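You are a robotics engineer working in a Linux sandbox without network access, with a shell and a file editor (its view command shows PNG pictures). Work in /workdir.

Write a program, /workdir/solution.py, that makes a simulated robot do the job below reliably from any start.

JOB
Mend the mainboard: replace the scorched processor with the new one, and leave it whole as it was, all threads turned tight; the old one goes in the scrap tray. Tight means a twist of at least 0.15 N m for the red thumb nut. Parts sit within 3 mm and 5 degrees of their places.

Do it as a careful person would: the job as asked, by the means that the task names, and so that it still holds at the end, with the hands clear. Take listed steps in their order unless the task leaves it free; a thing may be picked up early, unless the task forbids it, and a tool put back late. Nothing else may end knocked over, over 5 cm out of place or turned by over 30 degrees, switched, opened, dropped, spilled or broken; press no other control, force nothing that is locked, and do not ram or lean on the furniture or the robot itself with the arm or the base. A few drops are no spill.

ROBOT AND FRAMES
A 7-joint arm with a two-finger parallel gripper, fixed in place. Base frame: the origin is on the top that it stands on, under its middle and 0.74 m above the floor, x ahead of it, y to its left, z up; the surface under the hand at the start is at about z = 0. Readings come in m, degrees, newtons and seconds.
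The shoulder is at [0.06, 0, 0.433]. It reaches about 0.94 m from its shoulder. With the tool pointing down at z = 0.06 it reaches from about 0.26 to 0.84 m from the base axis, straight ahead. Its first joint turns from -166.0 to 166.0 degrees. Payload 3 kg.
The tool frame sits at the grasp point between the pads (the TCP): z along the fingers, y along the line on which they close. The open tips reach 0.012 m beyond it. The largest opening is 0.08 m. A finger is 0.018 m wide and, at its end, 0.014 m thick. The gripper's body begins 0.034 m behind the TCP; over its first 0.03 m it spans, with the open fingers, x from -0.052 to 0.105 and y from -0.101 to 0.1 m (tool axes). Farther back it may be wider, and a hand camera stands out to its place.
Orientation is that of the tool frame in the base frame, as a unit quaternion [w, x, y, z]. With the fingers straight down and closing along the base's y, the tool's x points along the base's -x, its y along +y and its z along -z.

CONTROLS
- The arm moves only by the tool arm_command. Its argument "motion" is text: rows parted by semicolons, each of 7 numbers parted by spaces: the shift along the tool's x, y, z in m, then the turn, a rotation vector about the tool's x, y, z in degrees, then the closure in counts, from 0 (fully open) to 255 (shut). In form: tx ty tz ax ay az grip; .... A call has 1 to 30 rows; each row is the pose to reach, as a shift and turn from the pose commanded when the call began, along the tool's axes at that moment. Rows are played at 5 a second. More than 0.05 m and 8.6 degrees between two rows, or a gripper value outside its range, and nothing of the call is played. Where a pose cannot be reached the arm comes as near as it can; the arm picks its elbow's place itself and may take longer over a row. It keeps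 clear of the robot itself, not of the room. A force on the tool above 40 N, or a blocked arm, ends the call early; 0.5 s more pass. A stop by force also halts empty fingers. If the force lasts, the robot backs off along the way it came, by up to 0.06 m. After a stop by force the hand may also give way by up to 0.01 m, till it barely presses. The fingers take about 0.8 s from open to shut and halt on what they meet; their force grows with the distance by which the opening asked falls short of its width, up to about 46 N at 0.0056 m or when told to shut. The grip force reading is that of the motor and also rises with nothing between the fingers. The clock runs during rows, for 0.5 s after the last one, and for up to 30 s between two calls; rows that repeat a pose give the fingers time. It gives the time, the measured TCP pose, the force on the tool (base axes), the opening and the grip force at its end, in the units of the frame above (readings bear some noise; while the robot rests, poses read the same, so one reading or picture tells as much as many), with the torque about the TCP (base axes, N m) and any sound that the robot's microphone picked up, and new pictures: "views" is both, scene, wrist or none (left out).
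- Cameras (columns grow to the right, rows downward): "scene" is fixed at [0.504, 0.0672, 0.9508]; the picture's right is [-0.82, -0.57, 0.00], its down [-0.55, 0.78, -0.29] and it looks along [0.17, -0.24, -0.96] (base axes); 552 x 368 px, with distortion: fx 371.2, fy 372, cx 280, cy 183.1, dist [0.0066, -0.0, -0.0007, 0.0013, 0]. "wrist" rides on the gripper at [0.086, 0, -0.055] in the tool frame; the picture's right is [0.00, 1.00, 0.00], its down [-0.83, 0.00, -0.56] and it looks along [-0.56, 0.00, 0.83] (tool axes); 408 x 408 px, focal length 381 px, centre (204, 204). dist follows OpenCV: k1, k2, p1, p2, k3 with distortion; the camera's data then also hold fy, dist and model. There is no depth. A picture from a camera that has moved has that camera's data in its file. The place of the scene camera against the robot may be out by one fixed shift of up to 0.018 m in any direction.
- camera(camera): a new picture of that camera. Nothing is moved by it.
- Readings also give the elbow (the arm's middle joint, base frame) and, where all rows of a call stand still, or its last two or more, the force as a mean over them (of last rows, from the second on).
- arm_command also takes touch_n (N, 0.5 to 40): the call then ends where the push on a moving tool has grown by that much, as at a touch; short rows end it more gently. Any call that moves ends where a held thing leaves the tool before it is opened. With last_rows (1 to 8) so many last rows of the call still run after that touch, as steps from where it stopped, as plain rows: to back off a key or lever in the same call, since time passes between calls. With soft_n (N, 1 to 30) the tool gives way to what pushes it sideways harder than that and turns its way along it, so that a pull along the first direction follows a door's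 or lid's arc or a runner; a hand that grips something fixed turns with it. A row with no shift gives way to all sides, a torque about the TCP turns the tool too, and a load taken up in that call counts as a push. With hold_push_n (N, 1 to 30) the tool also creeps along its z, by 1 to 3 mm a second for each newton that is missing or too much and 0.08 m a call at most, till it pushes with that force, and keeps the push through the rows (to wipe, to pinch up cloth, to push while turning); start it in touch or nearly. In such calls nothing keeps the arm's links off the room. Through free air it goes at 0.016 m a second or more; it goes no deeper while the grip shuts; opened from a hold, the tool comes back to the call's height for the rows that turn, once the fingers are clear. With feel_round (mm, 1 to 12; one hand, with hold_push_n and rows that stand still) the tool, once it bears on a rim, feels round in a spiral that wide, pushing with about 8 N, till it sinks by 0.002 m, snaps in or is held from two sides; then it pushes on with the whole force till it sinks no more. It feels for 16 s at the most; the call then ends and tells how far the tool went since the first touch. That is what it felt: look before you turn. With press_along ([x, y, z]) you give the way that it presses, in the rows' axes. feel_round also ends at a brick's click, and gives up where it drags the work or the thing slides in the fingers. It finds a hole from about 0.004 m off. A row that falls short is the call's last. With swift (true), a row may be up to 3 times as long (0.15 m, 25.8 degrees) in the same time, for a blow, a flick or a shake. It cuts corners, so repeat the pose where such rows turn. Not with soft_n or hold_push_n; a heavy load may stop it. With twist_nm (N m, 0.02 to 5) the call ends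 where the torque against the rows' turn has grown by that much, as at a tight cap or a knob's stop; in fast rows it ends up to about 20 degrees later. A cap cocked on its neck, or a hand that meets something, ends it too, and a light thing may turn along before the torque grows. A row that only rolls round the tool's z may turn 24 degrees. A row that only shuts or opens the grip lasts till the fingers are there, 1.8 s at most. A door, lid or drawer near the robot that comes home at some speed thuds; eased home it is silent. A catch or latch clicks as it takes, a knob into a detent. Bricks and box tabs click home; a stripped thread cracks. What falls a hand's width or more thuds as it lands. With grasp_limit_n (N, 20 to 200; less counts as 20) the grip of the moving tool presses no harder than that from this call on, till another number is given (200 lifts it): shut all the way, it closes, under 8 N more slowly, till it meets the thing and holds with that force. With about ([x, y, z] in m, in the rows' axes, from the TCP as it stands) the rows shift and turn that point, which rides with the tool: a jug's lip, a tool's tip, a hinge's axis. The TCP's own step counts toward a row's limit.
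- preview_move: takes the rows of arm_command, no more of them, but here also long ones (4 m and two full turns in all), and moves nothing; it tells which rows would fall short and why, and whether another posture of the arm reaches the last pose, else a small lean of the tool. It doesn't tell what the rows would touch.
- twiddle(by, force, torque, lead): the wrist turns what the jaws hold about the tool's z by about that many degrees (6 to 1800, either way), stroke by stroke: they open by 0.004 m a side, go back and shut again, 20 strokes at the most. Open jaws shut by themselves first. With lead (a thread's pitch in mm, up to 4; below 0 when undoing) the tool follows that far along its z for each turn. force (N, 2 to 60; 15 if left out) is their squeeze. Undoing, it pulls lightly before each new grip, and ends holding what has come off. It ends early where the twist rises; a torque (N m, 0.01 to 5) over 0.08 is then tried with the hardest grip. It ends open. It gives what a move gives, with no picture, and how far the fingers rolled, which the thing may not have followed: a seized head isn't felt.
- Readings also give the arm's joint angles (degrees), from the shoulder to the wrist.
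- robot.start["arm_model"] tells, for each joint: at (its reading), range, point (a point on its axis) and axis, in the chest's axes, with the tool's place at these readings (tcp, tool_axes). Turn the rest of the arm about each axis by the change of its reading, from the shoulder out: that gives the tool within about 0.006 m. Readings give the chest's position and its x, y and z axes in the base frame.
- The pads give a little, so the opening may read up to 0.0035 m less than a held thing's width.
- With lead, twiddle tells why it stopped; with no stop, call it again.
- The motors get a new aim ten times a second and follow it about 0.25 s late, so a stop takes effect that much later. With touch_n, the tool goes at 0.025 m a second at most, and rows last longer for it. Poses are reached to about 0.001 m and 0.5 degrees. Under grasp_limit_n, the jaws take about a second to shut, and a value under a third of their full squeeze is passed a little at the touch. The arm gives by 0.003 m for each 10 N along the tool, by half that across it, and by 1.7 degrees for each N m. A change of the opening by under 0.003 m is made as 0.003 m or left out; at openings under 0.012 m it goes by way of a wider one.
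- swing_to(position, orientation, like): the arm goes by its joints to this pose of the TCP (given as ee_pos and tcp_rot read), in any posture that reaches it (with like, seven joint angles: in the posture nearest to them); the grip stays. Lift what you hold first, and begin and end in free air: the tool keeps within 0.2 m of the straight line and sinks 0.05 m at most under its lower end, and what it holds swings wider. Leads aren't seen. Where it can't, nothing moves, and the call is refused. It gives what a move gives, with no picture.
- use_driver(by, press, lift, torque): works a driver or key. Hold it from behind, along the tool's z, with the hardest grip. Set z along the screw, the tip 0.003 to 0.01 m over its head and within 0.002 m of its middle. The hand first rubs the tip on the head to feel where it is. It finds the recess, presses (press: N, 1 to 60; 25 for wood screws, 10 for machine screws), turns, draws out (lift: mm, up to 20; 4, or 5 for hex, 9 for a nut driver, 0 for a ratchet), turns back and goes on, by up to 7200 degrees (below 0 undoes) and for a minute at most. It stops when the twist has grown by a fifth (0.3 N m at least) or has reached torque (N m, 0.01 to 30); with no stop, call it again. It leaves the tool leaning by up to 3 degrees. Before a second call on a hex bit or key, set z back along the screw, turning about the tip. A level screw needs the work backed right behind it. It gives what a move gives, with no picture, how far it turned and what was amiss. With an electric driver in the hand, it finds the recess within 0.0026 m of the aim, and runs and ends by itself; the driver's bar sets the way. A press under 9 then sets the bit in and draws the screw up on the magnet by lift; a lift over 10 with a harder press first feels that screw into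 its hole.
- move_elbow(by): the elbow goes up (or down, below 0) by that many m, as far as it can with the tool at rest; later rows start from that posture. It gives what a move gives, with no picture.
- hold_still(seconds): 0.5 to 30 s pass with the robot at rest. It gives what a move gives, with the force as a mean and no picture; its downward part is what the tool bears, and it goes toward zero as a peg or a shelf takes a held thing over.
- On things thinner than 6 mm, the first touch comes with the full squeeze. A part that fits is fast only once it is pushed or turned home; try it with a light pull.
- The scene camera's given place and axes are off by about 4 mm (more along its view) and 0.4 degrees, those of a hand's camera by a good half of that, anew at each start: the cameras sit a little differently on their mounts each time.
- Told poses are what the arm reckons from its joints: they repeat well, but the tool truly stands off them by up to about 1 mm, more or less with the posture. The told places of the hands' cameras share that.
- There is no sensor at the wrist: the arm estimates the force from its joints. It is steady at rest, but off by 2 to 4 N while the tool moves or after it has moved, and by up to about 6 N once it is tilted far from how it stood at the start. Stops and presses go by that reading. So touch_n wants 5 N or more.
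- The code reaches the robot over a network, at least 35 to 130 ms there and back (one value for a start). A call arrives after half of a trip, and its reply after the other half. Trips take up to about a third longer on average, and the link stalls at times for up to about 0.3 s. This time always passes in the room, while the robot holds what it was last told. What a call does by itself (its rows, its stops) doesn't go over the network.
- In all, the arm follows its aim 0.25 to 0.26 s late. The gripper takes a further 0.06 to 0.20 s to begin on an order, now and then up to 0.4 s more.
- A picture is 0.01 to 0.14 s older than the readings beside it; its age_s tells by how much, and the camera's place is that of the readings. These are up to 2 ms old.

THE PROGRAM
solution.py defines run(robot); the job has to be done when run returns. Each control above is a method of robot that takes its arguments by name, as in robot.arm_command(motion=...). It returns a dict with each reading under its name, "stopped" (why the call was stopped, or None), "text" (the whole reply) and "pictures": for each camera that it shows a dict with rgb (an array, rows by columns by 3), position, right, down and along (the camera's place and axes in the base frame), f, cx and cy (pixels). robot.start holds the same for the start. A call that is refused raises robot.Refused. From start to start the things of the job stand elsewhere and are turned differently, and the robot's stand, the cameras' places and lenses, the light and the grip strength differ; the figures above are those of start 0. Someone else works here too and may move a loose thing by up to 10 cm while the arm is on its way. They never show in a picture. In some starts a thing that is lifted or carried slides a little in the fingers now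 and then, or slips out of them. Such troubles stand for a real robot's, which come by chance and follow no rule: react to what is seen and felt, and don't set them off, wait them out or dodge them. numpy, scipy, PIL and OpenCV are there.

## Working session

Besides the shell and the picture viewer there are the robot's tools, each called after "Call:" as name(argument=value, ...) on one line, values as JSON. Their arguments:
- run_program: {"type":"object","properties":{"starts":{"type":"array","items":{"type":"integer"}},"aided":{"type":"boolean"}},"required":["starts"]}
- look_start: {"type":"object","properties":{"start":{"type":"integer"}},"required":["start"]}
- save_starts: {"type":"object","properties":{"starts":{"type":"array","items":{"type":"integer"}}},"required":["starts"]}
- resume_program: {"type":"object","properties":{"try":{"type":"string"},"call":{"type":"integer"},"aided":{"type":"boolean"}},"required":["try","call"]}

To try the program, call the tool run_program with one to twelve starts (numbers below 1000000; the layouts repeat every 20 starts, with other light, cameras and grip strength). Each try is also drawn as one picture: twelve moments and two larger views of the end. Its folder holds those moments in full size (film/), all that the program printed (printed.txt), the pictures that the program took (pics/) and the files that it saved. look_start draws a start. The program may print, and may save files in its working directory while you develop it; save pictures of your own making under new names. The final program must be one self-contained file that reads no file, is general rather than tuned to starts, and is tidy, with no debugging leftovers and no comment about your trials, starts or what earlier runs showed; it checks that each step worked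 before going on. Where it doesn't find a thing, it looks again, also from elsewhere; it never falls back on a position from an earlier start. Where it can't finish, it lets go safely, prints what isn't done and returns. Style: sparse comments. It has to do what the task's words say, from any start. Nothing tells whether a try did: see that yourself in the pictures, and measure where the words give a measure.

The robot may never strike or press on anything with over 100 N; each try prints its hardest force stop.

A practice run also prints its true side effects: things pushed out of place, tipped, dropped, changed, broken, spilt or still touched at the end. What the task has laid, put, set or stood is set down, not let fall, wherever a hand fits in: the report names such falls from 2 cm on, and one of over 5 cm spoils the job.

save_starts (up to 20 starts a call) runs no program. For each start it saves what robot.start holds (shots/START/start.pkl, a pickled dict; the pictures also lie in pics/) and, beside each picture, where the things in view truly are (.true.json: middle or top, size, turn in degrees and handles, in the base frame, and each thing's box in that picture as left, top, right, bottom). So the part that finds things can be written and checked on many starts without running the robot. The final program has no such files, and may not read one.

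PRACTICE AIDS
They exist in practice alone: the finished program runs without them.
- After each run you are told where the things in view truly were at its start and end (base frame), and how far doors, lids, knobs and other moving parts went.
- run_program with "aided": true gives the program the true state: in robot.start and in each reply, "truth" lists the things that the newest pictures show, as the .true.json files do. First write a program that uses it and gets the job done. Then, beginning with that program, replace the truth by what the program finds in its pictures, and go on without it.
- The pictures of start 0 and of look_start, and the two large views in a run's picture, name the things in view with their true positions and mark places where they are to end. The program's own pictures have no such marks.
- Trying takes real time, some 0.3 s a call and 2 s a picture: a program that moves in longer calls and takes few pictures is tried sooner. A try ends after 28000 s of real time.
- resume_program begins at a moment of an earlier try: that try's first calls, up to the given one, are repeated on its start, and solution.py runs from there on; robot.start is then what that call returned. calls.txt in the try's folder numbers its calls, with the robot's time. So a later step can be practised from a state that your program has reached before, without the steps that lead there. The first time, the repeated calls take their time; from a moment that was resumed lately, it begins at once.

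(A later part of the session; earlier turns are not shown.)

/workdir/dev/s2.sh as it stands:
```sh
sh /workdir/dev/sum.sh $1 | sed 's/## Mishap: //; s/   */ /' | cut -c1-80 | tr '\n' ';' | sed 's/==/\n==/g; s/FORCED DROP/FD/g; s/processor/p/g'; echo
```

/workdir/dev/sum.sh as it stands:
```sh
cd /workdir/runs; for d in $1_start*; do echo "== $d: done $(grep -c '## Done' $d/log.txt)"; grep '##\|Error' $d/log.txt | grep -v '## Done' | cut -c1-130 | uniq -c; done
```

Call:
run_program(starts=[122,123,125,127,128,129,130,131,134,136], aided=true)

```text
start 122: the program ran to its end; ended at 1126 s after 325 calls; force stops 0; side effects: none; picture: runs/022_start122/film.png
truly, at the start (base frame, m): processor middle [0.725, -0.085, 0.018], turned 180.0 degrees; finned cooler middle [0.63, -0.253, 0.04], turned -180.0 degrees; red thumb nut middle [0.68, -0.253, 0.051], turned -180.0 degrees; red thumb nut middle [0.58, -0.253, 0.051], turned -180.0 degrees; scrap tray top [0.545, -0.093, 0.004], turned 95.0 degrees; dimmer cover middle [0.297, -0.345, 0.041], turned 180.0 degrees; orange relay middle [0.235, -0.227, 0.014], turned 180.0 degrees; ring choke middle [0.3, -0.175, 0.007], turned -180.0 degrees; triac module middle [0.235, -0.175, 0.017], turned 180.0 degrees; cartridge fuse middle [0.37, -0.163, 0.011], turned -180.0 degrees; fuse rest middle [0.37, -0.14, 0.005], turned 180.0 degrees; cartridge fuse middle [0.37, -0.119, 0.011], turned -180.0 degrees; ring choke middle [0.3, -0.115, 0.007], turned -180.0 degrees; triac module middle [0.235, -0.115, 0.017], turned 180.0 degrees; leaflet middle [0.065, -0.539, 0.133], turned 180.0 degrees; dimmer chassis middle [0.065, -0.206, 0.029], turned 180.0 degrees
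truly, at the end (base frame, m): finned cooler middle [0.63, -0.253, 0.04], turned -180.0 degrees; red thumb nut middle [0.588, -0.376, 0.019], turned 137.0 degrees; red thumb nut middle [0.653, -0.376, 0.019], turned 160.0 degrees; scorched processor middle [0.547, -0.101, 0.007], turned -89.0 degrees; scrap tray top [0.545, -0.093, 0.004], turned 95.0 degrees; mainboard middle [0.63, -0.245, 0.02], turned -180.0 degrees; scrap tray middle [0.545, -0.093, 0.011], turned 95.0 degrees; chip stand middle [0.725, -0.085, 0.008], turned -180.0 degrees; orange fuse carton middle [0.835, -0.25, 0.009], turned -90.0 degrees; leaflet middle [0.66, -0.539, 0.133], turned 180.0 degrees; white triac carton middle [0.835, -0.12, 0.009], turned -90.0 degrees; cartridge fuse middle [0.37, -0.163, 0.011], turned -180.0 degrees; fuse rest middle [0.37, -0.14, 0.005], turned 180.0 degrees; cartridge fuse middle [0.37, -0.119, 0.011], turned -180.0 degrees; blue mailer right inner wall middle [0.929, -0.159, 0.002], turned to 0.0 degrees (shut 90.0, open 0.0); dimmer cover middle [0.297, -0.345, 0.041], turned 180.0 degrees
truly, parts that move: blue mailer right inner wall turns from 90 (shut) to 0 (open) degrees: 0 at the start, 0 to 0 on the way, 0 at the end; blue mailer right lid wing turns from 90 (shut) to 0 (open) degrees: 0 at the start, 0 to 0 on the way, 0 at the end; blue mailer right wall top turns from 90 (shut) to 0 (open) degrees: 0 at the start, 0 to 0 on the way, 0 at the end; blue mailer right back ear turns from 90 (shut) to 0 (open) degrees: 0 at the start, 0 to 0 on the way, 0 at the end; blue mailer right outer wall turns from 90 (shut) to 0 (open) degrees: -0 at the start, -0 to -0 on the way, -0 at the end; blue mailer right front ear turns from 90 (shut) to 0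 (open) degrees: -0 at the start, -0 to -0 on the way, -0 at the end

start 123: the program ran to its end; ended at 1472 s after 351 calls; force stops 0; side effects: none; picture: runs/022_start123/film.png
truly, at the start (base frame, m): processor middle [0.625, -0.135, 0.018], turned 180.0 degrees; finned cooler middle [0.53, -0.303, 0.04], turned -180.0 degrees; red thumb nut middle [0.58, -0.303, 0.051], turned -180.0 degrees; red thumb nut middle [0.48, -0.303, 0.051], turned -180.0 degrees; scrap tray top [0.503, -0.105, 0.004], turned -178.0 degrees; scrap tray middle [0.503, -0.105, 0.011], turned -178.0 degrees; chip stand middle [0.625, -0.135, 0.008], turned 180.0 degrees; white triac carton middle [0.735, -0.17, 0.009], turned -90.0 degrees; cartridge fuse middle [0.27, -0.169, 0.011], turned -180.0 degrees
truly, at the end (base frame, m): finned cooler middle [0.531, -0.302, 0.04], turned -180.0 degrees; red thumb nut middle [0.656, -0.273, 0.019], turned 95.0 degrees; red thumb nut middle [0.579, -0.426, 0.019], turned 63.0 degrees; scorched processor middle [0.503, -0.104, 0.007], turned -179.0 degrees; scrap tray top [0.503, -0.105, 0.004], turned -178.0 degrees; mainboard middle [0.531, -0.294, 0.02], turned -180.0 degrees; chip stand middle [0.625, -0.135, 0.008], turned 180.0 degrees; scrap tray middle [0.503, -0.105, 0.011], turned -178.0 degrees; orange fuse carton middle [0.735, -0.3, 0.009], turned -90.0 degrees; leaflet middle [0.56, -0.594, 0.133], turned -180.0 degrees; white triac carton middle [0.735, -0.17, 0.009], turned -90.0 degrees; cartridge fuse middle [0.27, -0.213, 0.011], turned -180.0 degrees; fuse rest middle [0.27, -0.19, 0.005], turned 180.0 degrees; cartridge fuse middle [0.27, -0.169, 0.011], turned -180.0 degrees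; blue mailer right inner wall middle [0.829, -0.209, 0.002], turned to 0.0 degrees (shut 90.0, open 0.0); dimmer cover middle [0.197, -0.395, 0.041], turned 180.0 degrees
truly, parts that move: blue mailer right inner wall turns from 90 (shut) to 0 (open) degrees: 0 at the start, 0 to 0 on the way, 0 at the end; blue mailer right lid wing turns from 90 (shut) to 0 (open) degrees: 0 at the start, 0 to 0 on the way, 0 at the end; blue mailer right back ear turns from 90 (shut) to 0 (open) degrees: 0 at the start, 0 to 0 on the way, 0 at the end; blue mailer right wall top turns from 90 (shut) to 0 (open) degrees: 0 at the start, 0 to 0 on the way, 0 at the end; blue mailer right outer wall turns from 90 (shut) to 0 (open) degrees: -0 at the start, -0 to -0 on the way, -0 at the end; blue mailer right front ear turns from 90 (shut) to 0 (open) degrees: -0 at the start, -0 to -0 on the way, -0 at the end

start 125: the program ran to its end; ended at 1263 s after 343 calls; force stops 0; side effects: none; picture: runs/022_start125/film.png
truly, at the start (base frame, m): processor middle [0.725, -0.085, 0.018], turned 180.0 degrees; finned cooler middle [0.63, -0.253, 0.04], turned -180.0 degrees; red thumb nut middle [0.68, -0.253, 0.051], turned -180.0 degrees; red thumb nut middle [0.58, -0.253, 0.051], turned -180.0 degrees; scrap tray top [0.578, -0.079, 0.004], turned -179.0 degrees; scrap tray middle [0.578, -0.079, 0.011], turned -179.0 degrees; chip stand middle [0.725, -0.085, 0.008], turned 180.0 degrees; fuse rest middle [0.37, -0.14, 0.005], turned 180.0 degrees; mainboard middle [0.63, -0.245, 0.02], turned -180.0 degrees; white triac carton middle [0.835, -0.12, 0.009], turned -90.0 degrees
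truly, at the end (base frame, m): finned cooler middle [0.631, -0.254, 0.04], turned 0.0 degrees; red thumb nut middle [0.703, -0.359, 0.019], turned 49.0 degrees; red thumb nut middle [0.58, -0.377, 0.019], turned -40.0 degrees; scorched processor middle [0.578, -0.079, 0.007], turned -88.0 degrees; scrap tray top [0.578, -0.078, 0.004], turned -178.0 degrees; mainboard middle [0.63, -0.245, 0.02], turned -180.0 degrees; scrap tray middle [0.578, -0.078, 0.011], turned -178.0 degrees; chip stand middle [0.725, -0.085, 0.008], turned 180.0 degrees; orange fuse carton middle [0.832, -0.248, 0.009], turned -89.0 degrees; leaflet middle [0.66, -0.539, 0.133], turned 180.0 degrees; white triac carton middle [0.835, -0.12, 0.009], turned -90.0 degrees; cartridge fuse middle [0.37, -0.163, 0.011], turned -180.0 degrees; fuse rest middle [0.37, -0.14, 0.005], turned 180.0 degrees; cartridge fuse middle [0.37, -0.119, 0.011], turned -180.0 degrees; blue mailer right inner wall middle [0.929, -0.159, 0.002], turned to 0.0 degrees (shut 90.0, open 0.0); dimmer cover middle [0.297, -0.345, 0.041], turned 180.0 degrees
truly, parts that move: blue mailer right inner wall turns from 90 (shut) to 0 (open) degrees: 0 at the start, 0 to 0 on the way, 0 at the end; blue mailer right wall top turns from 90 (shut) to 0 (open) degrees: 0 at the start, 0 to 0 on the way, 0 at the end; blue mailer right back ear turns from 90 (shut) to 0 (open) degrees: 0 at the start, 0 to 0 on the way, 0 at the end; blue mailer right lid wing turns from 90 (shut) to 0 (open) degrees: 0 at the start, 0 to 0 on the way, 0 at the end; blue mailer right outer wall turns from 90 (shut) to 0 (open) degrees: -0 at the start, -0 to -0 on the way, -0 at the end; blue mailer right front ear turns from 90 (shut) to 0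 (open) degrees: -0 at the start, -0 to -0 on the way, -0 at the end

start 127: the program ran to its end; ended at 662 s after 149 calls; force stops 0; side effects: none; picture: runs/022_start127/film.png
truly, at the start (base frame, m): processor middle [0.675, -0.085, 0.018], turned 180.0 degrees; finned cooler middle [0.58, -0.253, 0.04], turned -180.0 degrees; red thumb nut middle [0.63, -0.253, 0.051], turned -180.0 degrees; red thumb nut middle [0.53, -0.253, 0.051], turned -180.0 degrees; scrap tray top [0.566, -0.08, 0.004], turned -173.0 degrees; cartridge fuse middle [0.32, -0.163, 0.011], turned -180.0 degrees; fuse rest middle [0.32, -0.14, 0.005], turned 180.0 degrees; cartridge fuse middle [0.32, -0.119, 0.011], turned -180.0 degrees; dimmer cover middle [0.247, -0.345, 0.041], turned 180.0 degrees; ring choke middle [0.25, -0.175, 0.007], turned -180.0 degrees; mainboard middle [0.58, -0.245, 0.02], turned -180.0 degrees; ring choke middle [0.25, -0.115, 0.007], turned -180.0 degrees; triac module middle [0.185, -0.175, 0.017], turned 180.0 degrees; scrap tray middle [0.566, -0.08, 0.011], turned -173.0 degrees; triac module middle [0.185, -0.115, 0.017], turned 180.0 degrees; chip stand middle [0.675, -0.085, 0.008], turned 180.0 degrees
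truly, at the end (base frame, m): processor middle [0.675, -0.085, 0.018], turned 180.0 degrees; finned cooler middle [0.581, -0.252, 0.04], turned -179.0 degrees; red thumb nut middle [0.739, -0.426, 0.01], turned 58.0 degrees; red thumb nut middle [0.529, -0.376, 0.019], turned -146.0 degrees; scrap tray top [0.566, -0.08, 0.004], turned -173.0 degrees; leaflet middle [0.609, -0.554, 0.133], turned 180.0 degrees; orange fuse carton middle [0.785, -0.25, 0.009], turned -90.0 degrees; mainboard middle [0.58, -0.244, 0.02], turned -180.0 degrees; blue mailer right lid wing middle [0.966, -0.332, 0.002], turned to 0.0 degrees (shut 90.0, open 0.0); white triac carton middle [0.785, -0.12, 0.009], turned -90.0 degrees; blue mailer right back ear middle [0.955, -0.245, 0.002], turned to 0.0 degrees (shut 90.0, open 0.0); blue mailer right inner wall middle [0.879, -0.159, 0.002], turned to 0.0 degrees (shut 90.0, open 0.0); leaflet middle [1.04, -0.547, 0.133], turned 180.0 degrees; chip stand middle [0.675, -0.085, 0.008], turned 180.0 degrees; blue mailer right wall top middle [0.912, -0.159, 0.002], turned to 0.0 degrees (shut 90.0, open 0.0); blue mailer right outer wall middle [0.946, -0.159, 0.002], turned to -0.0 degrees (shut 90.0, open 0.0)
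truly, parts that move: blue mailer right inner wall turns from 90 (shut) to 0 (open) degrees: 0 at the start, 0 to 0 on the way, 0 at the end; blue mailer right wall top turns from 90 (shut) to 0 (open) degrees: 0 at the start, 0 to 0 on the way, 0 at the end; blue mailer right back ear turns from 90 (shut) to 0 (open) degrees: 0 at the start, 0 to 0 on the way, 0 at the end; blue mailer right outer wall turns from 90 (shut) to 0 (open) degrees: -0 at the start, -0 to -0 on the way, -0 at the end; blue mailer right lid wing turns from 90 (shut) to 0 (open) degrees: 0 at the start, 0 to 0 on the way, 0 at the end; blue mailer tuck flap turns from 90 (shut) to 0 (open) degrees: -0 at the start, -0 to -0 on the way, -0 at the end

start 128: the program ran to its end; ended at 1557 s after 498 calls; force stops 0; side effects: none; picture: runs/022_start128/film.png
truly, at the start (base frame, m): processor middle [0.625, -0.135, 0.018], turned 180.0 degrees; finned cooler middle [0.53, -0.303, 0.04], turned -180.0 degrees; red thumb nut middle [0.58, -0.303, 0.051], turned -180.0 degrees; red thumb nut middle [0.48, -0.303, 0.051], turned -180.0 degrees; scrap tray top [0.44, -0.144, 0.004], turned 2.0 degrees; scrap tray middle [0.44, -0.144, 0.011], turned 2.0 degrees; chip stand middle [0.625, -0.135, 0.008], turned 180.0 degrees; mainboard middle [0.53, -0.295, 0.02], turned -180.0 degrees; white triac carton middle [0.735, -0.17, 0.009], turned -90.0 degrees; triac module middle [0.135, -0.225, 0.017], turned 180.0 degrees; orange relay middle [0.135, -0.277, 0.014], turned 180.0 degrees; dimmer cover middle [0.197, -0.395, 0.041], turned 180.0 degrees; orange fuse carton middle [0.735, -0.3, 0.009], turned -90.0 degrees
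truly, at the end (base frame, m): finned cooler middle [0.53, -0.303, 0.04], turned -180.0 degrees; red thumb nut middle [0.662, -0.28, 0.019], turned 140.0 degrees; red thumb nut middle [0.568, -0.426, 0.019], turned -118.0 degrees; scorched processor middle [0.439, -0.153, 0.007], turned 36.0 degrees; scrap tray top [0.44, -0.145, 0.004], turned 2.0 degrees; mainboard middle [0.53, -0.295, 0.02], turned -180.0 degrees; scrap tray middle [0.44, -0.145, 0.011], turned 2.0 degrees; chip stand middle [0.625, -0.135, 0.008], turned 180.0 degrees; orange fuse carton middle [0.736, -0.301, 0.009], turned -90.0 degrees; leaflet middle [0.572, -0.604, 0.133], turned 180.0 degrees; white triac carton middle [0.735, -0.17, 0.009], turned -90.0 degrees; fuse rest middle [0.27, -0.19, 0.005], turned 180.0 degrees; cartridge fuse middle [0.27, -0.169, 0.011], turned -180.0 degrees; blue mailer right inner wall middle [0.829, -0.209, 0.002], turned to 0.0 degrees (shut 90.0, open 0.0); dimmer cover middle [0.197, -0.395, 0.041], turned 180.0 degrees; blue mailer right wall top middle [0.862, -0.209, 0.002], turned to 0.0 degrees (shut 90.0, open 0.0)
truly, parts that move: blue mailer right inner wall turns from 90 (shut) to 0 (open) degrees: 0 at the start, 0 to 0 on the way, 0 at the end; blue mailer right wall top turns from 90 (shut) to 0 (open) degrees: 0 at the start, 0 to 0 on the way, 0 at the end; blue mailer right lid wing turns from 90 (shut) to 0 (open) degrees: 0 at the start, 0 to 0 on the way, 0 at the end; blue mailer right back ear turns from 90 (shut) to 0 (open) degrees: 0 at the start, 0 to 0 on the way, 0 at the end; blue mailer right outer wall turns from 90 (shut) to 0 (open) degrees: -0 at the start, -0 to -0 on the way, -0 at the end; blue mailer right front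 ear turns from 90 (shut) to 0 (open) degrees: -0 at the start, -0 to -0 on the way, -0 at the end; blue mailer lid turns from 90 (shut) to 0 (open) degrees: -0 at the start, -0 to -0 on the way, -0 at the end; blue mailer tuck flap turns from 90 (shut) to 0 (open) degrees: -0 at the start, -0 to -0 on the way, -0 at the end

start 129: the program ran to its end; ended at 1239 s after 229 calls; force stops 0; side effects: none; picture: runs/022_start129/film.png
truly, at the start (base frame, m): processor middle [0.725, -0.085, 0.018], turned 180.0 degrees; finned cooler middle [0.63, -0.253, 0.04], turned -180.0 degrees; red thumb nut middle [0.68, -0.253, 0.051], turned -180.0 degrees; red thumb nut middle [0.58, -0.253, 0.051], turned -180.0 degrees; scrap tray top [0.567, -0.075, 0.004], turned -126.0 degrees; scrap tray middle [0.567, -0.075, 0.011], turned -126.0 degrees; cartridge fuse middle [0.37, -0.119, 0.011], turned -180.0 degrees; cartridge fuse middle [0.37, -0.163, 0.011], turned -180.0 degrees; fuse rest middle [0.37, -0.14, 0.005], turned 180.0 degrees; mainboard middle [0.63, -0.245, 0.02], turned 180.0 degrees; ring choke middle [0.3, -0.115, 0.007], turned 180.0 degrees; chip stand middle [0.725, -0.085, 0.008], turned 180.0 degrees; triac module middle [0.235, -0.115, 0.017], turned 180.0 degrees; dimmer cover middle [0.297, -0.345, 0.041], turned 180.0 degrees
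truly, at the end (base frame, m): processor middle [0.725, -0.085, 0.018], turned 180.0 degrees; finned cooler middle [0.665, -0.218, 0.041], turned 177.0 degrees; red thumb nut middle [0.618, -0.374, 0.019], turned 68.0 degrees; scorched processor middle [0.63, -0.253, 0.024], turned -180.0 degrees; scrap tray top [0.567, -0.075, 0.004], turned -126.0 degrees; mainboard middle [0.63, -0.245, 0.02], turned 180.0 degrees; orange fuse carton middle [0.835, -0.25, 0.009], turned -90.0 degrees; chip stand middle [0.725, -0.085, 0.008], turned 180.0 degrees; leaflet middle [0.66, -0.539, 0.133], turned 180.0 degrees; scrap tray middle [0.567, -0.075, 0.011], turned -126.0 degrees; white triac carton middle [0.835, -0.12, 0.009], turned -90.0 degrees; blue mailer right inner wall middle [0.929, -0.159, 0.002], turned to 0.0 degrees (shut 90.0, open 0.0); cartridge fuse middle [0.37, -0.163, 0.011], turned -180.0 degrees; fuse rest middle [0.37, -0.14, 0.005], turned 180.0 degrees; cartridge fuse middle [0.37, -0.119, 0.011], turned -180.0 degrees; blue mailer right wall top middle [0.962, -0.159, 0.002], turned to 0.0 degrees (shut 90.0, open 0.0)
truly, parts that move: blue mailer right inner wall turns from 90 (shut) to 0 (open) degrees: 0 at the start, 0 to 0 on the way, 0 at the end; blue mailer right lid wing turns from 90 (shut) to 0 (open) degrees: 0 at the start, 0 to 0 on the way, 0 at the end; blue mailer right back ear turns from 90 (shut) to 0 (open) degrees: 0 at the start, 0 to 0 on the way, 0 at the end; blue mailer right wall top turns from 90 (shut) to 0 (open) degrees: 0 at the start, 0 to 0 on the way, 0 at the end; blue mailer right outer wall turns from 90 (shut) to 0 (open) degrees: -0 at the start, -0 to -0 on the way, -0 at the end; blue mailer right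 front ear turns from 90 (shut) to 0 (open) degrees: -0 at the start, -0 to -0 on the way, -0 at the end; blue mailer front wall turns from 90 (shut) to 0 (open) degrees: 0 at the start, 0 to 0 on the way, 0 at the end

start 130: the program ran to its end; ended at 1025 s after 319 calls; force stops 0; side effects: none; picture: runs/022_start130/film.png
truly, at the start (base frame, m): processor middle [0.575, -0.085, 0.018], turned 180.0 degrees; finned cooler middle [0.48, -0.253, 0.04], turned -180.0 degrees; red thumb nut middle [0.53, -0.253, 0.051], turned -180.0 degrees; red thumb nut middle [0.43, -0.253, 0.051], turned -180.0 degrees; scrap tray top [0.416, -0.091, 0.004], turned -125.0 degrees; scrap tray middle [0.416, -0.091, 0.011], turned -125.0 degrees; chip stand middle [0.575, -0.085, 0.008], turned 180.0 degrees; mainboard middle [0.48, -0.245, 0.02], turned 180.0 degrees; white triac carton middle [0.685, -0.12, 0.009], turned -90.0 degrees; orange fuse carton middle [0.685, -0.25, 0.009], turned -90.0 degrees; fuse rest middle [0.22, -0.14, 0.005], turned 180.0 degrees; blue mailer right inner wall middle [0.779, -0.159, 0.002], turned to 0.0 degrees (shut 90.0, open 0.0); ring choke middle [0.15, -0.115, 0.007], turned 180.0 degrees; blue mailer right wall top middle [0.812, -0.159, 0.002], turned to 0.0 degrees (shut 90.0, open 0.0)
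truly, at the end (base frame, m): finned cooler middle [0.48, -0.254, 0.04], turned -179.0 degrees; red thumb nut middle [0.6, -0.214, 0.019], turned -54.0 degrees; red thumb nut middle [0.428, -0.377, 0.019], turned -36.0 degrees; scorched processor middle [0.416, -0.091, 0.007], turned 54.0 degrees; scrap tray top [0.416, -0.091, 0.004], turned -125.0 degrees; mainboard middle [0.48, -0.245, 0.02], turned -180.0 degrees; scrap tray middle [0.416, -0.091, 0.011], turned -125.0 degrees; chip stand middle [0.575, -0.085, 0.008], turned -180.0 degrees; orange fuse carton middle [0.685, -0.25, 0.009], turned -90.0 degrees; leaflet middle [0.51, -0.539, 0.133], turned 180.0 degrees; white triac carton middle [0.685, -0.12, 0.009], turned -90.0 degrees; cartridge fuse middle [0.22, -0.163, 0.011], turned -180.0 degrees; fuse rest middle [0.22, -0.14, 0.005], turned 180.0 degrees; cartridge fuse middle [0.22, -0.119, 0.011], turned -180.0 degrees; blue mailer right inner wall middle [0.779, -0.159, 0.002], turned to 0.0 degrees (shut 90.0, open 0.0); dimmer cover middle [0.147, -0.345, 0.041], turned 180.0 degrees
truly, parts that move: blue mailer right inner wall turns from 90 (shut) to 0 (open) degrees: 0 at the start, 0 to 0 on the way, 0 at the end; blue mailer right wall top turns from 90 (shut) to 0 (open) degrees: 0 at the start, 0 to 0 on the way, 0 at the end; blue mailer right back ear turns from 90 (shut) to 0 (open) degrees: 0 at the start, 0 to 0 on the way, 0 at the end; blue mailer right outer wall turns from 90 (shut) to 0 (open) degrees: -0 at the start, -0 to -0 on the way, -0 at the end; blue mailer right lid wing turns from 90 (shut) to 0 (open) degrees: 0 at the start, 0 to 0 on the way, 0 at the end

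start 131: the program ran to its end; ended at 928 s after 276 calls; force stops 0; side effects: none; picture: runs/022_start131/film.png
truly, at the start (base frame, m): processor middle [0.725, -0.185, 0.018], turned 180.0 degrees; finned cooler middle [0.63, -0.353, 0.04], turned -180.0 degrees; red thumb nut middle [0.68, -0.353, 0.051], turned -180.0 degrees; red thumb nut middle [0.58, -0.353, 0.051], turned -180.0 degrees; scrap tray top [0.523, -0.178, 0.004], turned 167.0 degrees; cartridge fuse middle [0.37, -0.263, 0.011], turned -180.0 degrees; dimmer cover middle [0.297, -0.445, 0.041], turned 180.0 degrees; ring choke middle [0.3, -0.275, 0.007], turned -180.0 degrees; cartridge fuse middle [0.37, -0.219, 0.011], turned -180.0 degrees; fuse rest middle [0.37, -0.24, 0.005], turned 180.0 degrees; triac module middle [0.235, -0.275, 0.017], turned 180.0 degrees; ring choke middle [0.3, -0.215, 0.007], turned -180.0 degrees; triac module middle [0.235, -0.215, 0.017], turned 180.0 degrees; scrap tray middle [0.523, -0.178, 0.011], turned 167.0 degrees; mainboard middle [0.63, -0.345, 0.02], turned -180.0 degrees; dimmer chassis middle [0.065, -0.306, 0.029], turned 180.0 degrees
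truly, at the end (base frame, m): finned cooler middle [0.63, -0.353, 0.04], turned -180.0 degrees; red thumb nut middle [0.741, -0.273, 0.019], turned 124.0 degrees; red thumb nut middle [0.605, -0.477, 0.019], turned 167.0 degrees; scorched processor middle [0.523, -0.176, 0.007], turned -12.0 degrees; scrap tray top [0.523, -0.178, 0.004], turned 167.0 degrees; mainboard middle [0.63, -0.345, 0.02], turned 180.0 degrees; chip stand middle [0.725, -0.185, 0.008], turned -180.0 degrees; orange fuse carton middle [0.835, -0.35, 0.009], turned -90.0 degrees; scrap tray middle [0.523, -0.178, 0.011], turned 167.0 degrees; leaflet middle [0.66, -0.639, 0.133], turned 180.0 degrees; white triac carton middle [0.835, -0.22, 0.009], turned -90.0 degrees; cartridge fuse middle [0.37, -0.263, 0.011], turned -180.0 degrees; fuse rest middle [0.37, -0.24, 0.005], turned 180.0 degrees; cartridge fuse middle [0.37, -0.219, 0.011], turned -180.0 degrees; blue mailer right inner wall middle [0.929, -0.259, 0.002], turned to 0.0 degrees (shut 90.0, open 0.0); dimmer cover middle [0.297, -0.445, 0.041], turned 180.0 degrees
truly, parts that move: blue mailer right inner wall turns from 90 (shut) to 0 (open) degrees: 0 at the start, 0 to 0 on the way, 0 at the end; blue mailer right wall top turns from 90 (shut) to 0 (open) degrees: 0 at the start, 0 to 0 on the way, 0 at the end; blue mailer right back ear turns from 90 (shut) to 0 (open) degrees: 0 at the start, 0 to 0 on the way, 0 at the end; blue mailer right outer wall turns from 90 (shut) to 0 (open) degrees: -0 at the start, -0 to -0 on the way, -0 at the end; blue mailer right front ear turns from 90 (shut) to 0 (open) degrees: -0 at the start, -0 to -0 on the way, -0 at the end; blue mailer right lid wing turns from 90 (shut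) to 0 (open) degrees: 0 at the start, 0 to 0 on the way, 0 at the end

start 134: the program ran to its end; ended at 1414 s after 293 calls; force stops 9, the hardest at 56 N; side effects: none; picture: runs/022_start134/film.png
truly, at the start (base frame, m): processor middle [0.625, -0.085, 0.018], turned 180.0 degrees; finned cooler middle [0.53, -0.253, 0.04], turned -180.0 degrees; red thumb nut middle [0.58, -0.253, 0.051], turned -180.0 degrees; red thumb nut middle [0.48, -0.253, 0.051], turned -180.0 degrees; scrap tray top [0.371, -0.26, 0.004], turned -21.0 degrees; scrap tray middle [0.371, -0.26, 0.011], turned -21.0 degrees; mainboard middle [0.53, -0.245, 0.02], turned -180.0 degrees; cartridge fuse middle [0.27, -0.163, 0.011], turned -180.0 degrees; cartridge fuse middle [0.27, -0.119, 0.011], turned -180.0 degrees; fuse rest middle [0.27, -0.14, 0.005], turned 180.0 degrees; dimmer cover middle [0.197, -0.345, 0.041], turned 180.0 degrees; ring choke middle [0.2, -0.175, 0.007], turned -180.0 degrees; chip stand middle [0.625, -0.085, 0.008], turned 180.0 degrees; leaflet middle [0.56, -0.539, 0.133], turned 180.0 degrees; ring choke middle [0.2, -0.115, 0.007], turned -180.0 degrees; orange relay middle [0.135, -0.227, 0.014], turned 180.0 degrees
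truly, at the end (base frame, m): processor middle [0.625, -0.085, 0.018], turned 180.0 degrees; finned cooler middle [0.53, -0.252, 0.04], turned -180.0 degrees; red thumb nut middle [0.862, -0.242, 0.01], turned -158.0 degrees; red thumb nut middle [0.511, -0.121, 0.019], turned 85.0 degrees; scrap tray top [0.371, -0.26, 0.004], turned -21.0 degrees; leaflet middle [0.56, -0.539, 0.133], turned 180.0 degrees; dimmer cover middle [0.197, -0.345, 0.041], turned 180.0 degrees; scrap tray middle [0.371, -0.26, 0.011], turned -21.0 degrees; mainboard middle [0.53, -0.244, 0.02], turned 180.0 degrees
truly, parts that move: blue mailer right inner wall turns from 90 (shut) to 0 (open) degrees: 0 at the start, 0 to 0 on the way, 0 at the end; blue mailer right wall top turns from 90 (shut) to 0 (open) degrees: 0 at the start, 0 to 0 on the way, 0 at the end; blue mailer right back ear turns from 90 (shut) to 0 (open) degrees: 0 at the start, 0 to 0 on the way, -0 at the end; blue mailer right outer wall turns from 90 (shut) to 0 (open) degrees: -0 at the start, -0 to -0 on the way, -0 at the end; blue mailer right front ear turns from 90 (shut) to 0 (open) degrees: -0 at the start, -0 to -0 on the way, -0 at the end; blue mailer right lid wing turns from 90 (shut) to 0 (open) degrees: 0 at the start, 0 to 0 on the way, 0 at the end; blue mailer back wall turns from 90 (shut) to 0 (open) degrees: -0 at the start, -0 to -0 on the way, -0 at the end; blue mailer front wall turns from 90 (shut) to 0 (open) degrees: 0 at the start, 0 to 0 on the way, 0 at the end

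start 136: the program ran to its end; ended at 1058 s after 327 calls; force stops 0; side effects: none; picture: runs/022_start136/film.png
truly, at the start (base frame, m): processor middle [0.675, -0.185, 0.018], turned 180.0 degrees; finned cooler middle [0.58, -0.353, 0.04], turned -180.0 degrees; red thumb nut middle [0.63, -0.353, 0.051], turned -180.0 degrees; red thumb nut middle [0.53, -0.353, 0.051], turned -180.0 degrees; scrap tray top [0.543, -0.187, 0.004], turned -123.0 degrees; dimmer cover middle [0.247, -0.445, 0.041], turned 180.0 degrees; cartridge fuse middle [0.32, -0.263, 0.011], turned -180.0 degrees; ring choke middle [0.25, -0.275, 0.007], turned 180.0 degrees; orange relay middle [0.185, -0.327, 0.014], turned 180.0 degrees; fuse rest middle [0.32, -0.24, 0.005], turned 180.0 degrees; cartridge fuse middle [0.32, -0.219, 0.011], turned -180.0 degrees; triac module middle [0.185, -0.275, 0.017], turned 180.0 degrees; ring choke middle [0.25, -0.215, 0.007], turned 180.0 degrees; mainboard middle [0.58, -0.345, 0.02], turned 180.0 degrees; triac module middle [0.185, -0.215, 0.017], turned 180.0 degrees; leaflet middle [0.61, -0.639, 0.133], turned 180.0 degrees
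truly, at the end (base frame, m): finned cooler middle [0.58, -0.352, 0.04], turned -179.0 degrees; red thumb nut middle [0.642, -0.456, 0.019], turned -122.0 degrees; red thumb nut middle [0.567, -0.475, 0.019], turned 152.0 degrees; scorched processor middle [0.544, -0.193, 0.007], turned 102.0 degrees; scrap tray top [0.541, -0.184, 0.004], turned -125.0 degrees; mainboard middle [0.58, -0.343, 0.02], turned -179.0 degrees; scrap tray middle [0.541, -0.184, 0.011], turned -125.0 degrees; chip stand middle [0.675, -0.185, 0.008], turned -180.0 degrees; orange fuse carton middle [0.786, -0.35, 0.009], turned -94.0 degrees; leaflet middle [0.61, -0.639, 0.133], turned 180.0 degrees; white triac carton middle [0.785, -0.22, 0.009], turned -90.0 degrees; cartridge fuse middle [0.32, -0.263, 0.011], turned -180.0 degrees; fuse rest middle [0.32, -0.24, 0.005], turned 180.0 degrees; cartridge fuse middle [0.32, -0.219, 0.011], turned -180.0 degrees; blue mailer right inner wall middle [0.879, -0.259, 0.002], turned to 0.0 degrees (shut 90.0, open 0.0); dimmer cover middle [0.247, -0.445, 0.041], turned 180.0 degrees
truly, parts that move: blue mailer right inner wall turns from 90 (shut) to 0 (open) degrees: 0 at the start, 0 to 0 on the way, 0 at the end; blue mailer right wall top turns from 90 (shut) to 0 (open) degrees: 0 at the start, 0 to 0 on the way, 0 at the end; blue mailer right back ear turns from 90 (shut) to 0 (open) degrees: 0 at the start, 0 to 0 on the way, 0 at the end; blue mailer right outer wall turns from 90 (shut) to 0 (open) degrees: -0 at the start, -0 to -0 on the way, -0 at the end; blue mailer right lid wing turns from 90 (shut) to 0 (open) degrees: 0 at the start, 0 to 0 on the way, 0 at the end; blue mailer right front ear turns from 90 (shut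) to 0 (open) degrees: -0 at the start, -0 to -0 on the way, -0 at the end
```

```bash
cd /workdir; sh dev/s2.sh 022
```

```text
== 022_start122: done 7; 1 FD first nut; 1 FD second nut; 1 FD cooler; 2 FD scorched p; 2 FD new p; 2 FD cooler;
== 022_start123: done 7; 1 FD first nut; 1 FD second nut; 3 FD cooler; 1 FD scorched p;
== 022_start125: done 7; 1 FD first nut; 1 FD second nut; 2 FD scorched p; 2 FD new p; 1 FD cooler; 1 the cooler needs a new grip; 2 FD cooler;
== 022_start127: done 2; 1 FD first nut; 1 FD second nut; 2 the hand met something beside the second nut; 9 a pose was out of reach; 1 ## Stopped: it went wrong too often. Not done: take off the second nut; lift ;
== 022_start128: done 7; 1 FD first nut; 1 the part slipped out of the fingers; 2 the hand met something beside the first nut; 1 FD second nut; 1 the part slipped out of the fingers; 1 the hand met something beside the second nut; 2 FD scorched p; 2 FD new p; 2 FD cooler; 1 the cooler needs a new grip; 1 FD cooler;
== 022_start129: done 3; 1 FD first nut; 1 FD second nut; 1 FD cooler; 1 ## Stopped: the cooler is nowhere to be seen. Not done: lift off the cooler; ;
== 022_start130: done 7; 1 FD first nut; 1 FD second nut; 3 FD cooler; 2 FD scorched p; 1 FD new p;
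== 022_start131: done 7; 1 FD first nut; 1 FD second nut; 3 FD cooler; 1 FD scorched p;
== 022_start134: done 2; 1 FD first nut; 1 FD second nut; 1 a pose was out of reach; 1 stopped in row 17: the force on the tool passed its limit at 40 N (the readin; 1 stopped in row 16: the force on the tool passed its limit at 56 N (the readin; 1 stopped in row 17: the force on the tool passed its limit at 40 N (the readin; 1 a pose was out of reach; 1 stopped in row 6: the force on the tool passed its limit at 40 N (the reading; 2 stopped in row 17: the force on the tool passed its limit at 40 N (the readin; 1 stopped in row 16: the force on the tool passed its limit at 40 N (the readin; 2 stopped in row 17: the force on the tool passed its limit at 40 N (the readin; 1 ## Stopped: it went wrong too often. Not done: take off the second nut; lift ;
== 022_start136: done 7; 1 FD first nut; 1 FD second nut; 3 FD cooler; 2 FD scorched p; 2 FD new p;
```

```bash
cd /workdir && awk '/FORCED DROP second/{f=1} f' runs/022_start134/log.txt | grep -v "fit search\|fit cross\|PIC" | sed 's/remove_nut>get_hold_of>//' | head -42 | cut -c1-215; echo; awk '/FORCED DROP second/{f=1} f' runs/022_start127/log.txt | grep -v "fit search\|fit cross\|PIC" | sed 's/remove_nut>get_hold_of>//' | head -36 | cut -c1-215
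```

```text
## Mishap: FORCED DROP second nut
119 t550 recover>jaws  [ 592.5 -238.9   87.1] y176.1 tl0.2 F[0.6, 0.2, -0.8] Tz0.02 w41.1/0.0 q3,7 31,-170 
120 t551 pick>jaws  [ 592.5 -238.9   87.1] y176.1 tl0.2 F[0.6, 0.1, -0.8] Tz0.01 w36.0/0.1 q3,7 31,-170 
121 t552 pick>locate>sightings>wide_views>gaze>raise_elbow {'by': 0.2} [ 593.  -238.5   87.2] y176.1 tl0.3 F[1.3, -2.4, -0.6] Tz0.0 w36.0/0.0 q3,7 10,-189 out of reach, approached as far as the arm can: row 1
122 t557 pick>locate>sightings>wide_views>gaze>travel  [ 532.7 -215.8  169.5] y17.5 tl0.3 F[-0.1, -0.1, -0.4] Tz0.02 w36.0/0.1 q3,7 -22,-57 
123 t559 pick>locate>sightings>wide_views>gaze>travel  [ 518.  -209.7  190.2] y-21.9 tl0.2 F[-0.6, -0.7, 0.6] Tz0.11 w36.0/0.0 q3,7 -32,-20 
      T red thumb nut [ 862. -242.   10.] -158.0 81 [-0.007, 0.027]
125 t565 pick>locate>sightings>wide_views>gaze>raise_elbow {'by': 0.2} [ 518.  -209.8  190.2] y-21.9 tl0.2 F[1.4, -0.9, 0.1] Tz0.27 w36.0/0.0 q3,7 -19,-13 out of reach, approached as far as the arm can: row 1
126 t567 pick>locate>sightings>wide_views>gaze>travel  [ 444.2 -179.5  370.3] y-21.9 tl5.1 F[0.4, -1.2, -1.1] Tz-0.12 w36.0/0.1 q3,7 -23,3 
128 t574 pick>locate>sightings>gaze>gaze>raise_elbow {'by': 0.2} [ 444.1 -179.5  370.3] y-21.9 tl5.1 F[0.3, -1.1, -1.2] Tz-0.12 w36.0/0.1 q3,7 -23,3 out of reach, approached as far as the arm can: row 1
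129 t578 pick>locate>sightings>gaze>gaze>travel  [ 603.7 -410.5  331.4] y-82.0 tl0.1 F[0.2, -2.6, -1.0] Tz0.18 w36.0/0.1 q3,7 -29,35 
131 t594 pick>locate>sightings>gaze>raise_elbow {'by': 0.2} [ 603.3 -410.8  331.5] y-82.0 tl0.1 F[0.7, -1.3, -0.3] Tz0.13 w36.0/0.1 q3,7 -15,40 out of reach, approached as far as the arm can: row 1
132 t598 pick>locate>sightings>gaze>travel  [518.6 -62.8 157.8] y-82.0 tl0.1 F[1.7, -0.8, -0.8] Tz0.04 w36.0/0.0 q3,7 -7,68 
134 t603 pick>locate>sightings>wide_views>gaze>travel  [597.3 -85.  300.3] y-91.6 tl0.2 F[1.0, -1.0, -0.1] Tz0.13 w36.0/0.0 q3,7 -12,81 
136 t617 pick>locate>sightings>gaze>gaze>travel  [ 452.  -534.2  332.8] y-31.5 tl0.2 F[0.3, -1.5, -0.9] Tz0.05 w36.0/0.1 q3,7 -21,-29 
138 t634 pick>locate>sightings>gaze>gaze>raise_elbow {'by': 0.2} [ 452.1 -534.1  332.8] y-31.5 tl0.2 F[0.4, -1.5, -0.8] Tz0.06 w36.0/0.0 q3,7 -21,-29 out of reach, approached as far as the arm can: row 1
139 t636 pick>locate>sightings>gaze>gaze>travel  [ 376.2 -518.3  313.8] y-31.5 tl0.2 F[0.6, -2.6, 0.0] Tz0.3 w36.0/0.1 q3,7 -23,-34 
141 t662 pick>locate>sightings>wide_views>gaze>raise_elbow {'by': 0.2} [ 376.3 -518.3  313.8] y-31.5 tl0.2 F[0.6, -2.7, 0.2] Tz0.32 w36.0/0.1 q3,7 -23,-34 out of reach, approached as far as the arm can: row 1
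142 t666 pick>locate>sightings>wide_views>gaze>travel  [ 535.3 -382.2  299.7] y68.2 tl0.3 F[0.5, -1.1, -0.1] Tz0.11 w36.0/0.0 q3,7 -4,-108 
144 t675 pick>locate>sightings>gaze>travel  [ 758.7 -270.5  181.4] y8.1 tl9.9 F[0.4, -1.6, -1.0] Tz0.2 w36.0/0.1 q3,7 -6,-40 
146 t685 pick>locate>measure>travel  [ 792.8 -210.5  101.1] y145.6 tl0.1 F[0.2, -1.7, -0.8] Tz0.16 w36.0/0.1 q3,7 14,-154 
147 t686 pick>locate>measure>travel  [ 792.7 -210.4  101. ] y145.4 tl0.1 F[0.1, -1.8, -0.9] Tz0.15 w36.0/0.1 q3,7 14,-154 
      fit measure NUT 0.44/31 [ 855.43 -226.78   12.95] y-41.58 tl120.8 d [-1.25  3.33  3.78  6.93  8.85 -0.  ] *2/25 first 0.32
149 t692 pick>locate>sightings>wide_views>gaze>travel  [ 441.1 -169.   281.7] y-6.9 tl4.6 F[1.3, -2.9, -0.8] Tz0.06 w36.0/0.1 q3,7 -10,-14 
150 t694 pick>locate>sightings>wide_views>gaze>travel  [ 406.2 -164.6  300. ] y-21.8 tl4.9 F[0.9, -0.7, -1.0] Tz0.09 w36.0/0.0 q3,7 -10,-1 
152 t703 pick>locate>sightings>gaze>gaze>travel  [809.8 -46.9 329.6] y-81.8 tl5.2 F[-0.9, -2.9, -1.3] Tz0.15 w36.0/0.1 q3,7 -6,80 
154 t709 pick>locate>sightings>wide_views>gaze>travel  [ 479.8 -182.3  300.1] y13.0 tl0.3 F[-0.1, -0.2, 0.2] Tz-0.05 w36.0/0.0 q3,7 -3,-36 
156 t718 pick>locate>sightings>gaze>travel  [489.7 -69.2 157. ] y-46.8 tl0.1 F[-0.3, -1.5, -0.3] Tz0.14 w36.0/0.1 q3,7 -1,36 
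158 t723 pick>locate>sightings>wide_views>gaze>travel  [ 439.7 -229.5  300.5] y-42.2 tl0.3 F[0.7, -1.1, -0.5] Tz0.06 w36.0/0.1 q3,7 -11,12 
160 t737 pick>locate>sightings>gaze>gaze>travel  [853.8 -92.  329.1] y-99.7 tl0.2 F[0.7, 0.0, 0.9] Tz0.05 w36.0/0.0 q3,7 -5,92 out of reach, approached as far as the arm can: row 14 (row 14: the arm is stretched; sh
## Mishap: a pose was out of reach
161 t741 pick>locate>sightings>wide_views>gaze>travel  [ 519.2 -210.   188.9] y-22.0 tl0.3 F[0.1, -1.3, -1.1] Tz0.18 w36.0/0.1 q3,7 2,-2 
163 t748 pick>locate>sightings>wide_views>gaze>travel  [ 444.1 -179.5  370.3] y-22.0 tl5.0 F[-0.9, -1.8, -1.2] Tz-0.1 w36.0/0.0 q3,7 2,-3 
165 t760 pick>locate>sightings>gaze>gaze>travel  [ 602.3 -409.8  331.7] y-82.1 tl0.3 F[-0.1, -1.8, -1.5] Tz0.09 w36.0/0.1 q3,7 -4,44 
167 t777 pick>locate>sightings>gaze>gaze>travel  [790.1 -86.  345.7] y-82.1 tl0.3 F[2.0, -1.1, -0.6] Tz0.14 w36.0/0.0 q3,7 4,76 
169 t782 pick>locate>sightings>wide_views>gaze>travel  [596.6 -85.6 300.2] y-91.9 tl0.2 F[1.8, -0.8, -0.2] Tz-0.04 w36.0/0.0 q3,7 1,83 
171 t788 pick>locate>sightings>gaze>gaze>travel  [ 455.1 -556.5  313.7] y-33.4 tl0.5 F[-0.5, 0.5, 0.7] Tz0.11 w36.0/0.2 q3,7 -8,-24 stops so far: 1, the hardest at 40 N | stopped in row 17: the force on the tool pas
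## Mishap: stopped in row 17: the force on the tool passed its limit at 40 N (the readings are from after the stop); the commanded pose is now the measured one
172 t792 pick>locate>sightings>wide_views>gaze>travel  [ 525.9 -209.7  193.7] y-23.2 tl0.5 F[0.0, -2.8, -1.2] Tz0.25 w36.0/0.0 q3,7 1,-2 stops so far: 1, the hardest at 40 N
174 t800 pick>locate>sightings>wide_views>gaze>travel  [ 444.6 -180.8  370.4] y-22.1 tl5.2 F[0.1, -2.5, -0.8] Tz0.03 w36.0/0.1 q3,7 -0,-3 stops so far: 1, the hardest at 40 N
176 t809 pick>locate>sightings>gaze>gaze>travel  [ 600.1 -425.8  332.4] y-82.1 tl0.1 F[-1.1, -1.7, -0.3] Tz0.23 w36.0/0.0 q3,7 -7,41 stops so far: 1, the hardest at 40 N
178 t822 pick>locate>sightings>gaze>gaze>travel  [ 609.5 -416.3  313.7] y-82.1 tl0.1 F[0.4, -1.2, -1.8] Tz0.39 w36.0/0.1 q3,7 -7,42 stops so far: 1, the hardest at 40 N

## Mishap: FORCED DROP second nut
116 t581 recover>jaws  [ 629.3 -301.9   83.3] y81.6 tl0.6 F[-0.1, 0.7, -0.2] Tz0.22 w41.2/0.0 q3,7 15,-96 
117 t582 pick>jaws  [ 629.3 -301.9   83.2] y81.6 tl0.6 F[-0.1, 0.7, -0.2] Tz0.24 w36.2/0.0 q3,7 15,-96 
118 t587 pick>locate>sightings>wide_views>gaze>travel  [ 555.5 -267.6  190.2] y-25.3 tl0.2 F[-0.8, -0.4, -0.1] Tz0.11 w36.2/0.0 q3,7 -4,-5 
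      T finned cooler [ 581. -252.   40.] -179.0 0 [0.027, 0.054]
      T red thumb nut [ 740. -426.   10.] 57.0 82 [-0.008, 0.028]
120 t592 pick>locate>sightings>gaze>travel  [ 733.5 -337.1  162.4] y-85.1 tl10.1 F[-2.6, 0.7, -0.4] Tz0.31 w36.2/0.0 q3,7 -20,57 
122 t605 pick>locate>measure>travel  [ 710.4 -409.2   96.2] y-28.4 tl0.3 F[0.4, 0.9, -0.2] Tz0.18 w36.2/0.1 q3,7 -3,-5 
      fit measure NUT 0.89/117 [ 722.47 -416.56    7.57] y-27.50 tl82.0 d [-0.22  0.22 -0.2  -0.05 -0.08 -0.  ] *0/1 first 0.89
124 t608 pick>close_on>travel  [ 744.4 -421.5   67. ] y-28.6 tl11.6 F[-0.6, 0.3, -0.2] Tz0.3 w36.2/0.1 q3,7 -7,-1 
125 t609 pick>close_on>feel {'touch_n': 7} [ 746.4 -424.1   50.6] y-28.6 tl11.6 F[-0.5, 0.8, 0.0] Tz0.24 w36.2/0.0 q3,7 -7,-1 stopped in row 6: TOUCH now lies on the row's line, as far along as the tool got
126 t612 pick>close_on>feel {'touch_n': 5} [ 748.4 -425.    46.9] y-28.7 tl11.9 F[-2.0, 0.9, 0.9] Tz0.09 w36.2/0.0 q3,7 -7,-0 stopped in row 9: TOUCH now lies on the row's line, as far along as the tool got
127 t613 pick>close_on>feel {'touch_n': 5} [ 747.3 -425.    46.3] y-28.5 tl12.1 F[-2.0, 0.3, 1.3] Tz0.18 w36.2/0.0 q3,7 -7,-0 stopped in row 3: TOUCH now lies on the row's line, as far along as the tool got
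128 t614 pick>close_on  [ 743.9 -421.1   67. ] y-28.4 tl11.4 F[-0.1, -0.8, -0.8] Tz0.09 w36.2/0.0 q3,7 -7,-1 
## Mishap: the hand met something beside the second nut
129 t620 pick>locate>measure>travel  [ 717.5 -412.7   89.9] y116.5 tl2.5 F[-1.4, -0.5, -1.0] Tz0.13 w36.2/0.1 q3,7 20,-143 
130 t622 pick>locate>measure>travel  [ 710.  -409.6   95.5] y152.3 tl0.1 F[0.8, 0.8, -0.2] Tz0.23 w36.2/0.1 q3,7 24,-174 
      T red thumb nut [ 739. -426.   10.] 58.0 82 [-0.008, 0.027]
      fit measure NUT 0.96/119 [ 722.6 -417.1    7.6] y-27.95 tl80.8 d [ 0.01 -0.42  0.37  0.46 -1.15 -0.  ] *0/1 first 0.96
132 t626 pick>close_on>travel  [ 717.1 -418.8   58. ] y152.8 tl40.5 F[-1.2, 0.5, 4.6] Tz0.09 w36.2/0.1 q3,7 12,-160 
133 t627 pick>close_on>feel {'touch_n': 7} [ 716.8 -419.1   56. ] y152.8 tl40.5 F[-1.1, -0.1, 0.0] Tz0.21 w36.2/0.1 q3,7 12,-160 stopped in row 2: TOUCH now lies on the row's line, as far along as the tool got
134 t628 pick>close_on>feel {'touch_n': 5} [ 717.  -420.    55.5] y152.8 tl40.3 F[-1.5, 0.4, 0.6] Tz0.24 w36.2/0.1 q3,7 13,-160 stopped in row 4: TOUCH now lies on the row's line, as far along as the tool got
135 t630 pick>close_on>feel {'touch_n': 5} [ 718.2 -419.2   53.5] y152.7 tl40.5 F[-3.0, 0.3, 1.6] Tz0.22 w36.2/0.1 q3,7 12,-160 stopped in row 4: TOUCH now lies on the row's line, as far along as the tool got
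136 t631 pick>close_on>feel {'touch_n': 5} [ 719.  -420.    53.6] y152.4 tl40.4 F[-2.5, 2.6, 2.7] Tz-0.18 w36.2/0.0 q3,7 12,-160 stopped in row 3: TOUCH now lies on the row's line, as far along as the tool got
137 t632 pick>close_on>feel {'touch_n': 5} [ 719.2 -420.3   53.4] y152.5 tl40.3 F[-3.0, 2.4, 2.5] Tz-0.05 w36.2/0.1 q3,7 11,-160 stopped in row 3: TOUCH now lies on the row's line, as far along as the tool got
138 t633 pick>close_on  [ 715.8 -419.    54.3] y153.1 tl40.3 F[-0.7, 0.7, -1.5] Tz0.19 w36.2/0.0 q3,7 13,-160 
## Mishap: the hand met something beside the second nut
139 t639 pick>locate>measure>travel  [ 714.1 -416.2   64.4] y83.0 tl30.0 F[0.4, 0.9, 0.7] Tz0.18 w36.2/0.1 q3,7 -32,-99 
140 t642 pick>locate>measure>travel  [ 711.9 -414.2   71.8] y41.6 tl23.6 F[-1.6, 0.9, 2.3] Tz0.28 w36.2/0.0 q3,7 -33,-66 out of reach, approached as far as the arm can: row 12 (row 12: the arm is stretched; short by
## Mishap: a pose was out of reach
141 t644 pick>locate>measure>travel  [ 710.1 -413.    72.2] y39.0 tl23.1 F[-1.2, -0.1, 0.6] Tz0.31 w36.2/0.0 q3,7 -32,-63 out of reach, approached as far as the arm can: row 4 (row 4: the arm is stretched; short by 
## Mishap: a pose was out of reach
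142 t646 pick>locate>measure>travel  [ 709.  -412.2   73.3] y37.5 tl23.0 F[-1.6, 0.1, 2.0] Tz0.22 w36.2/0.0 q3,7 -32,-62 out of reach, approached as far as the arm can: row 3 (row 3: the arm is stretched; short by 0
## Mishap: a pose was out of reach
143 t648 pick>locate>measure>travel  [ 707.8 -412.2   72.5] y36.3 tl22.6 F[-0.8, -0.4, 2.7] Tz0.35 w36.2/0.0 q3,7 -32,-61 out of reach, approached as far as the arm can: row 3 (row 3: the arm is stretched; short by 
## Mishap: a pose was out of reach
```

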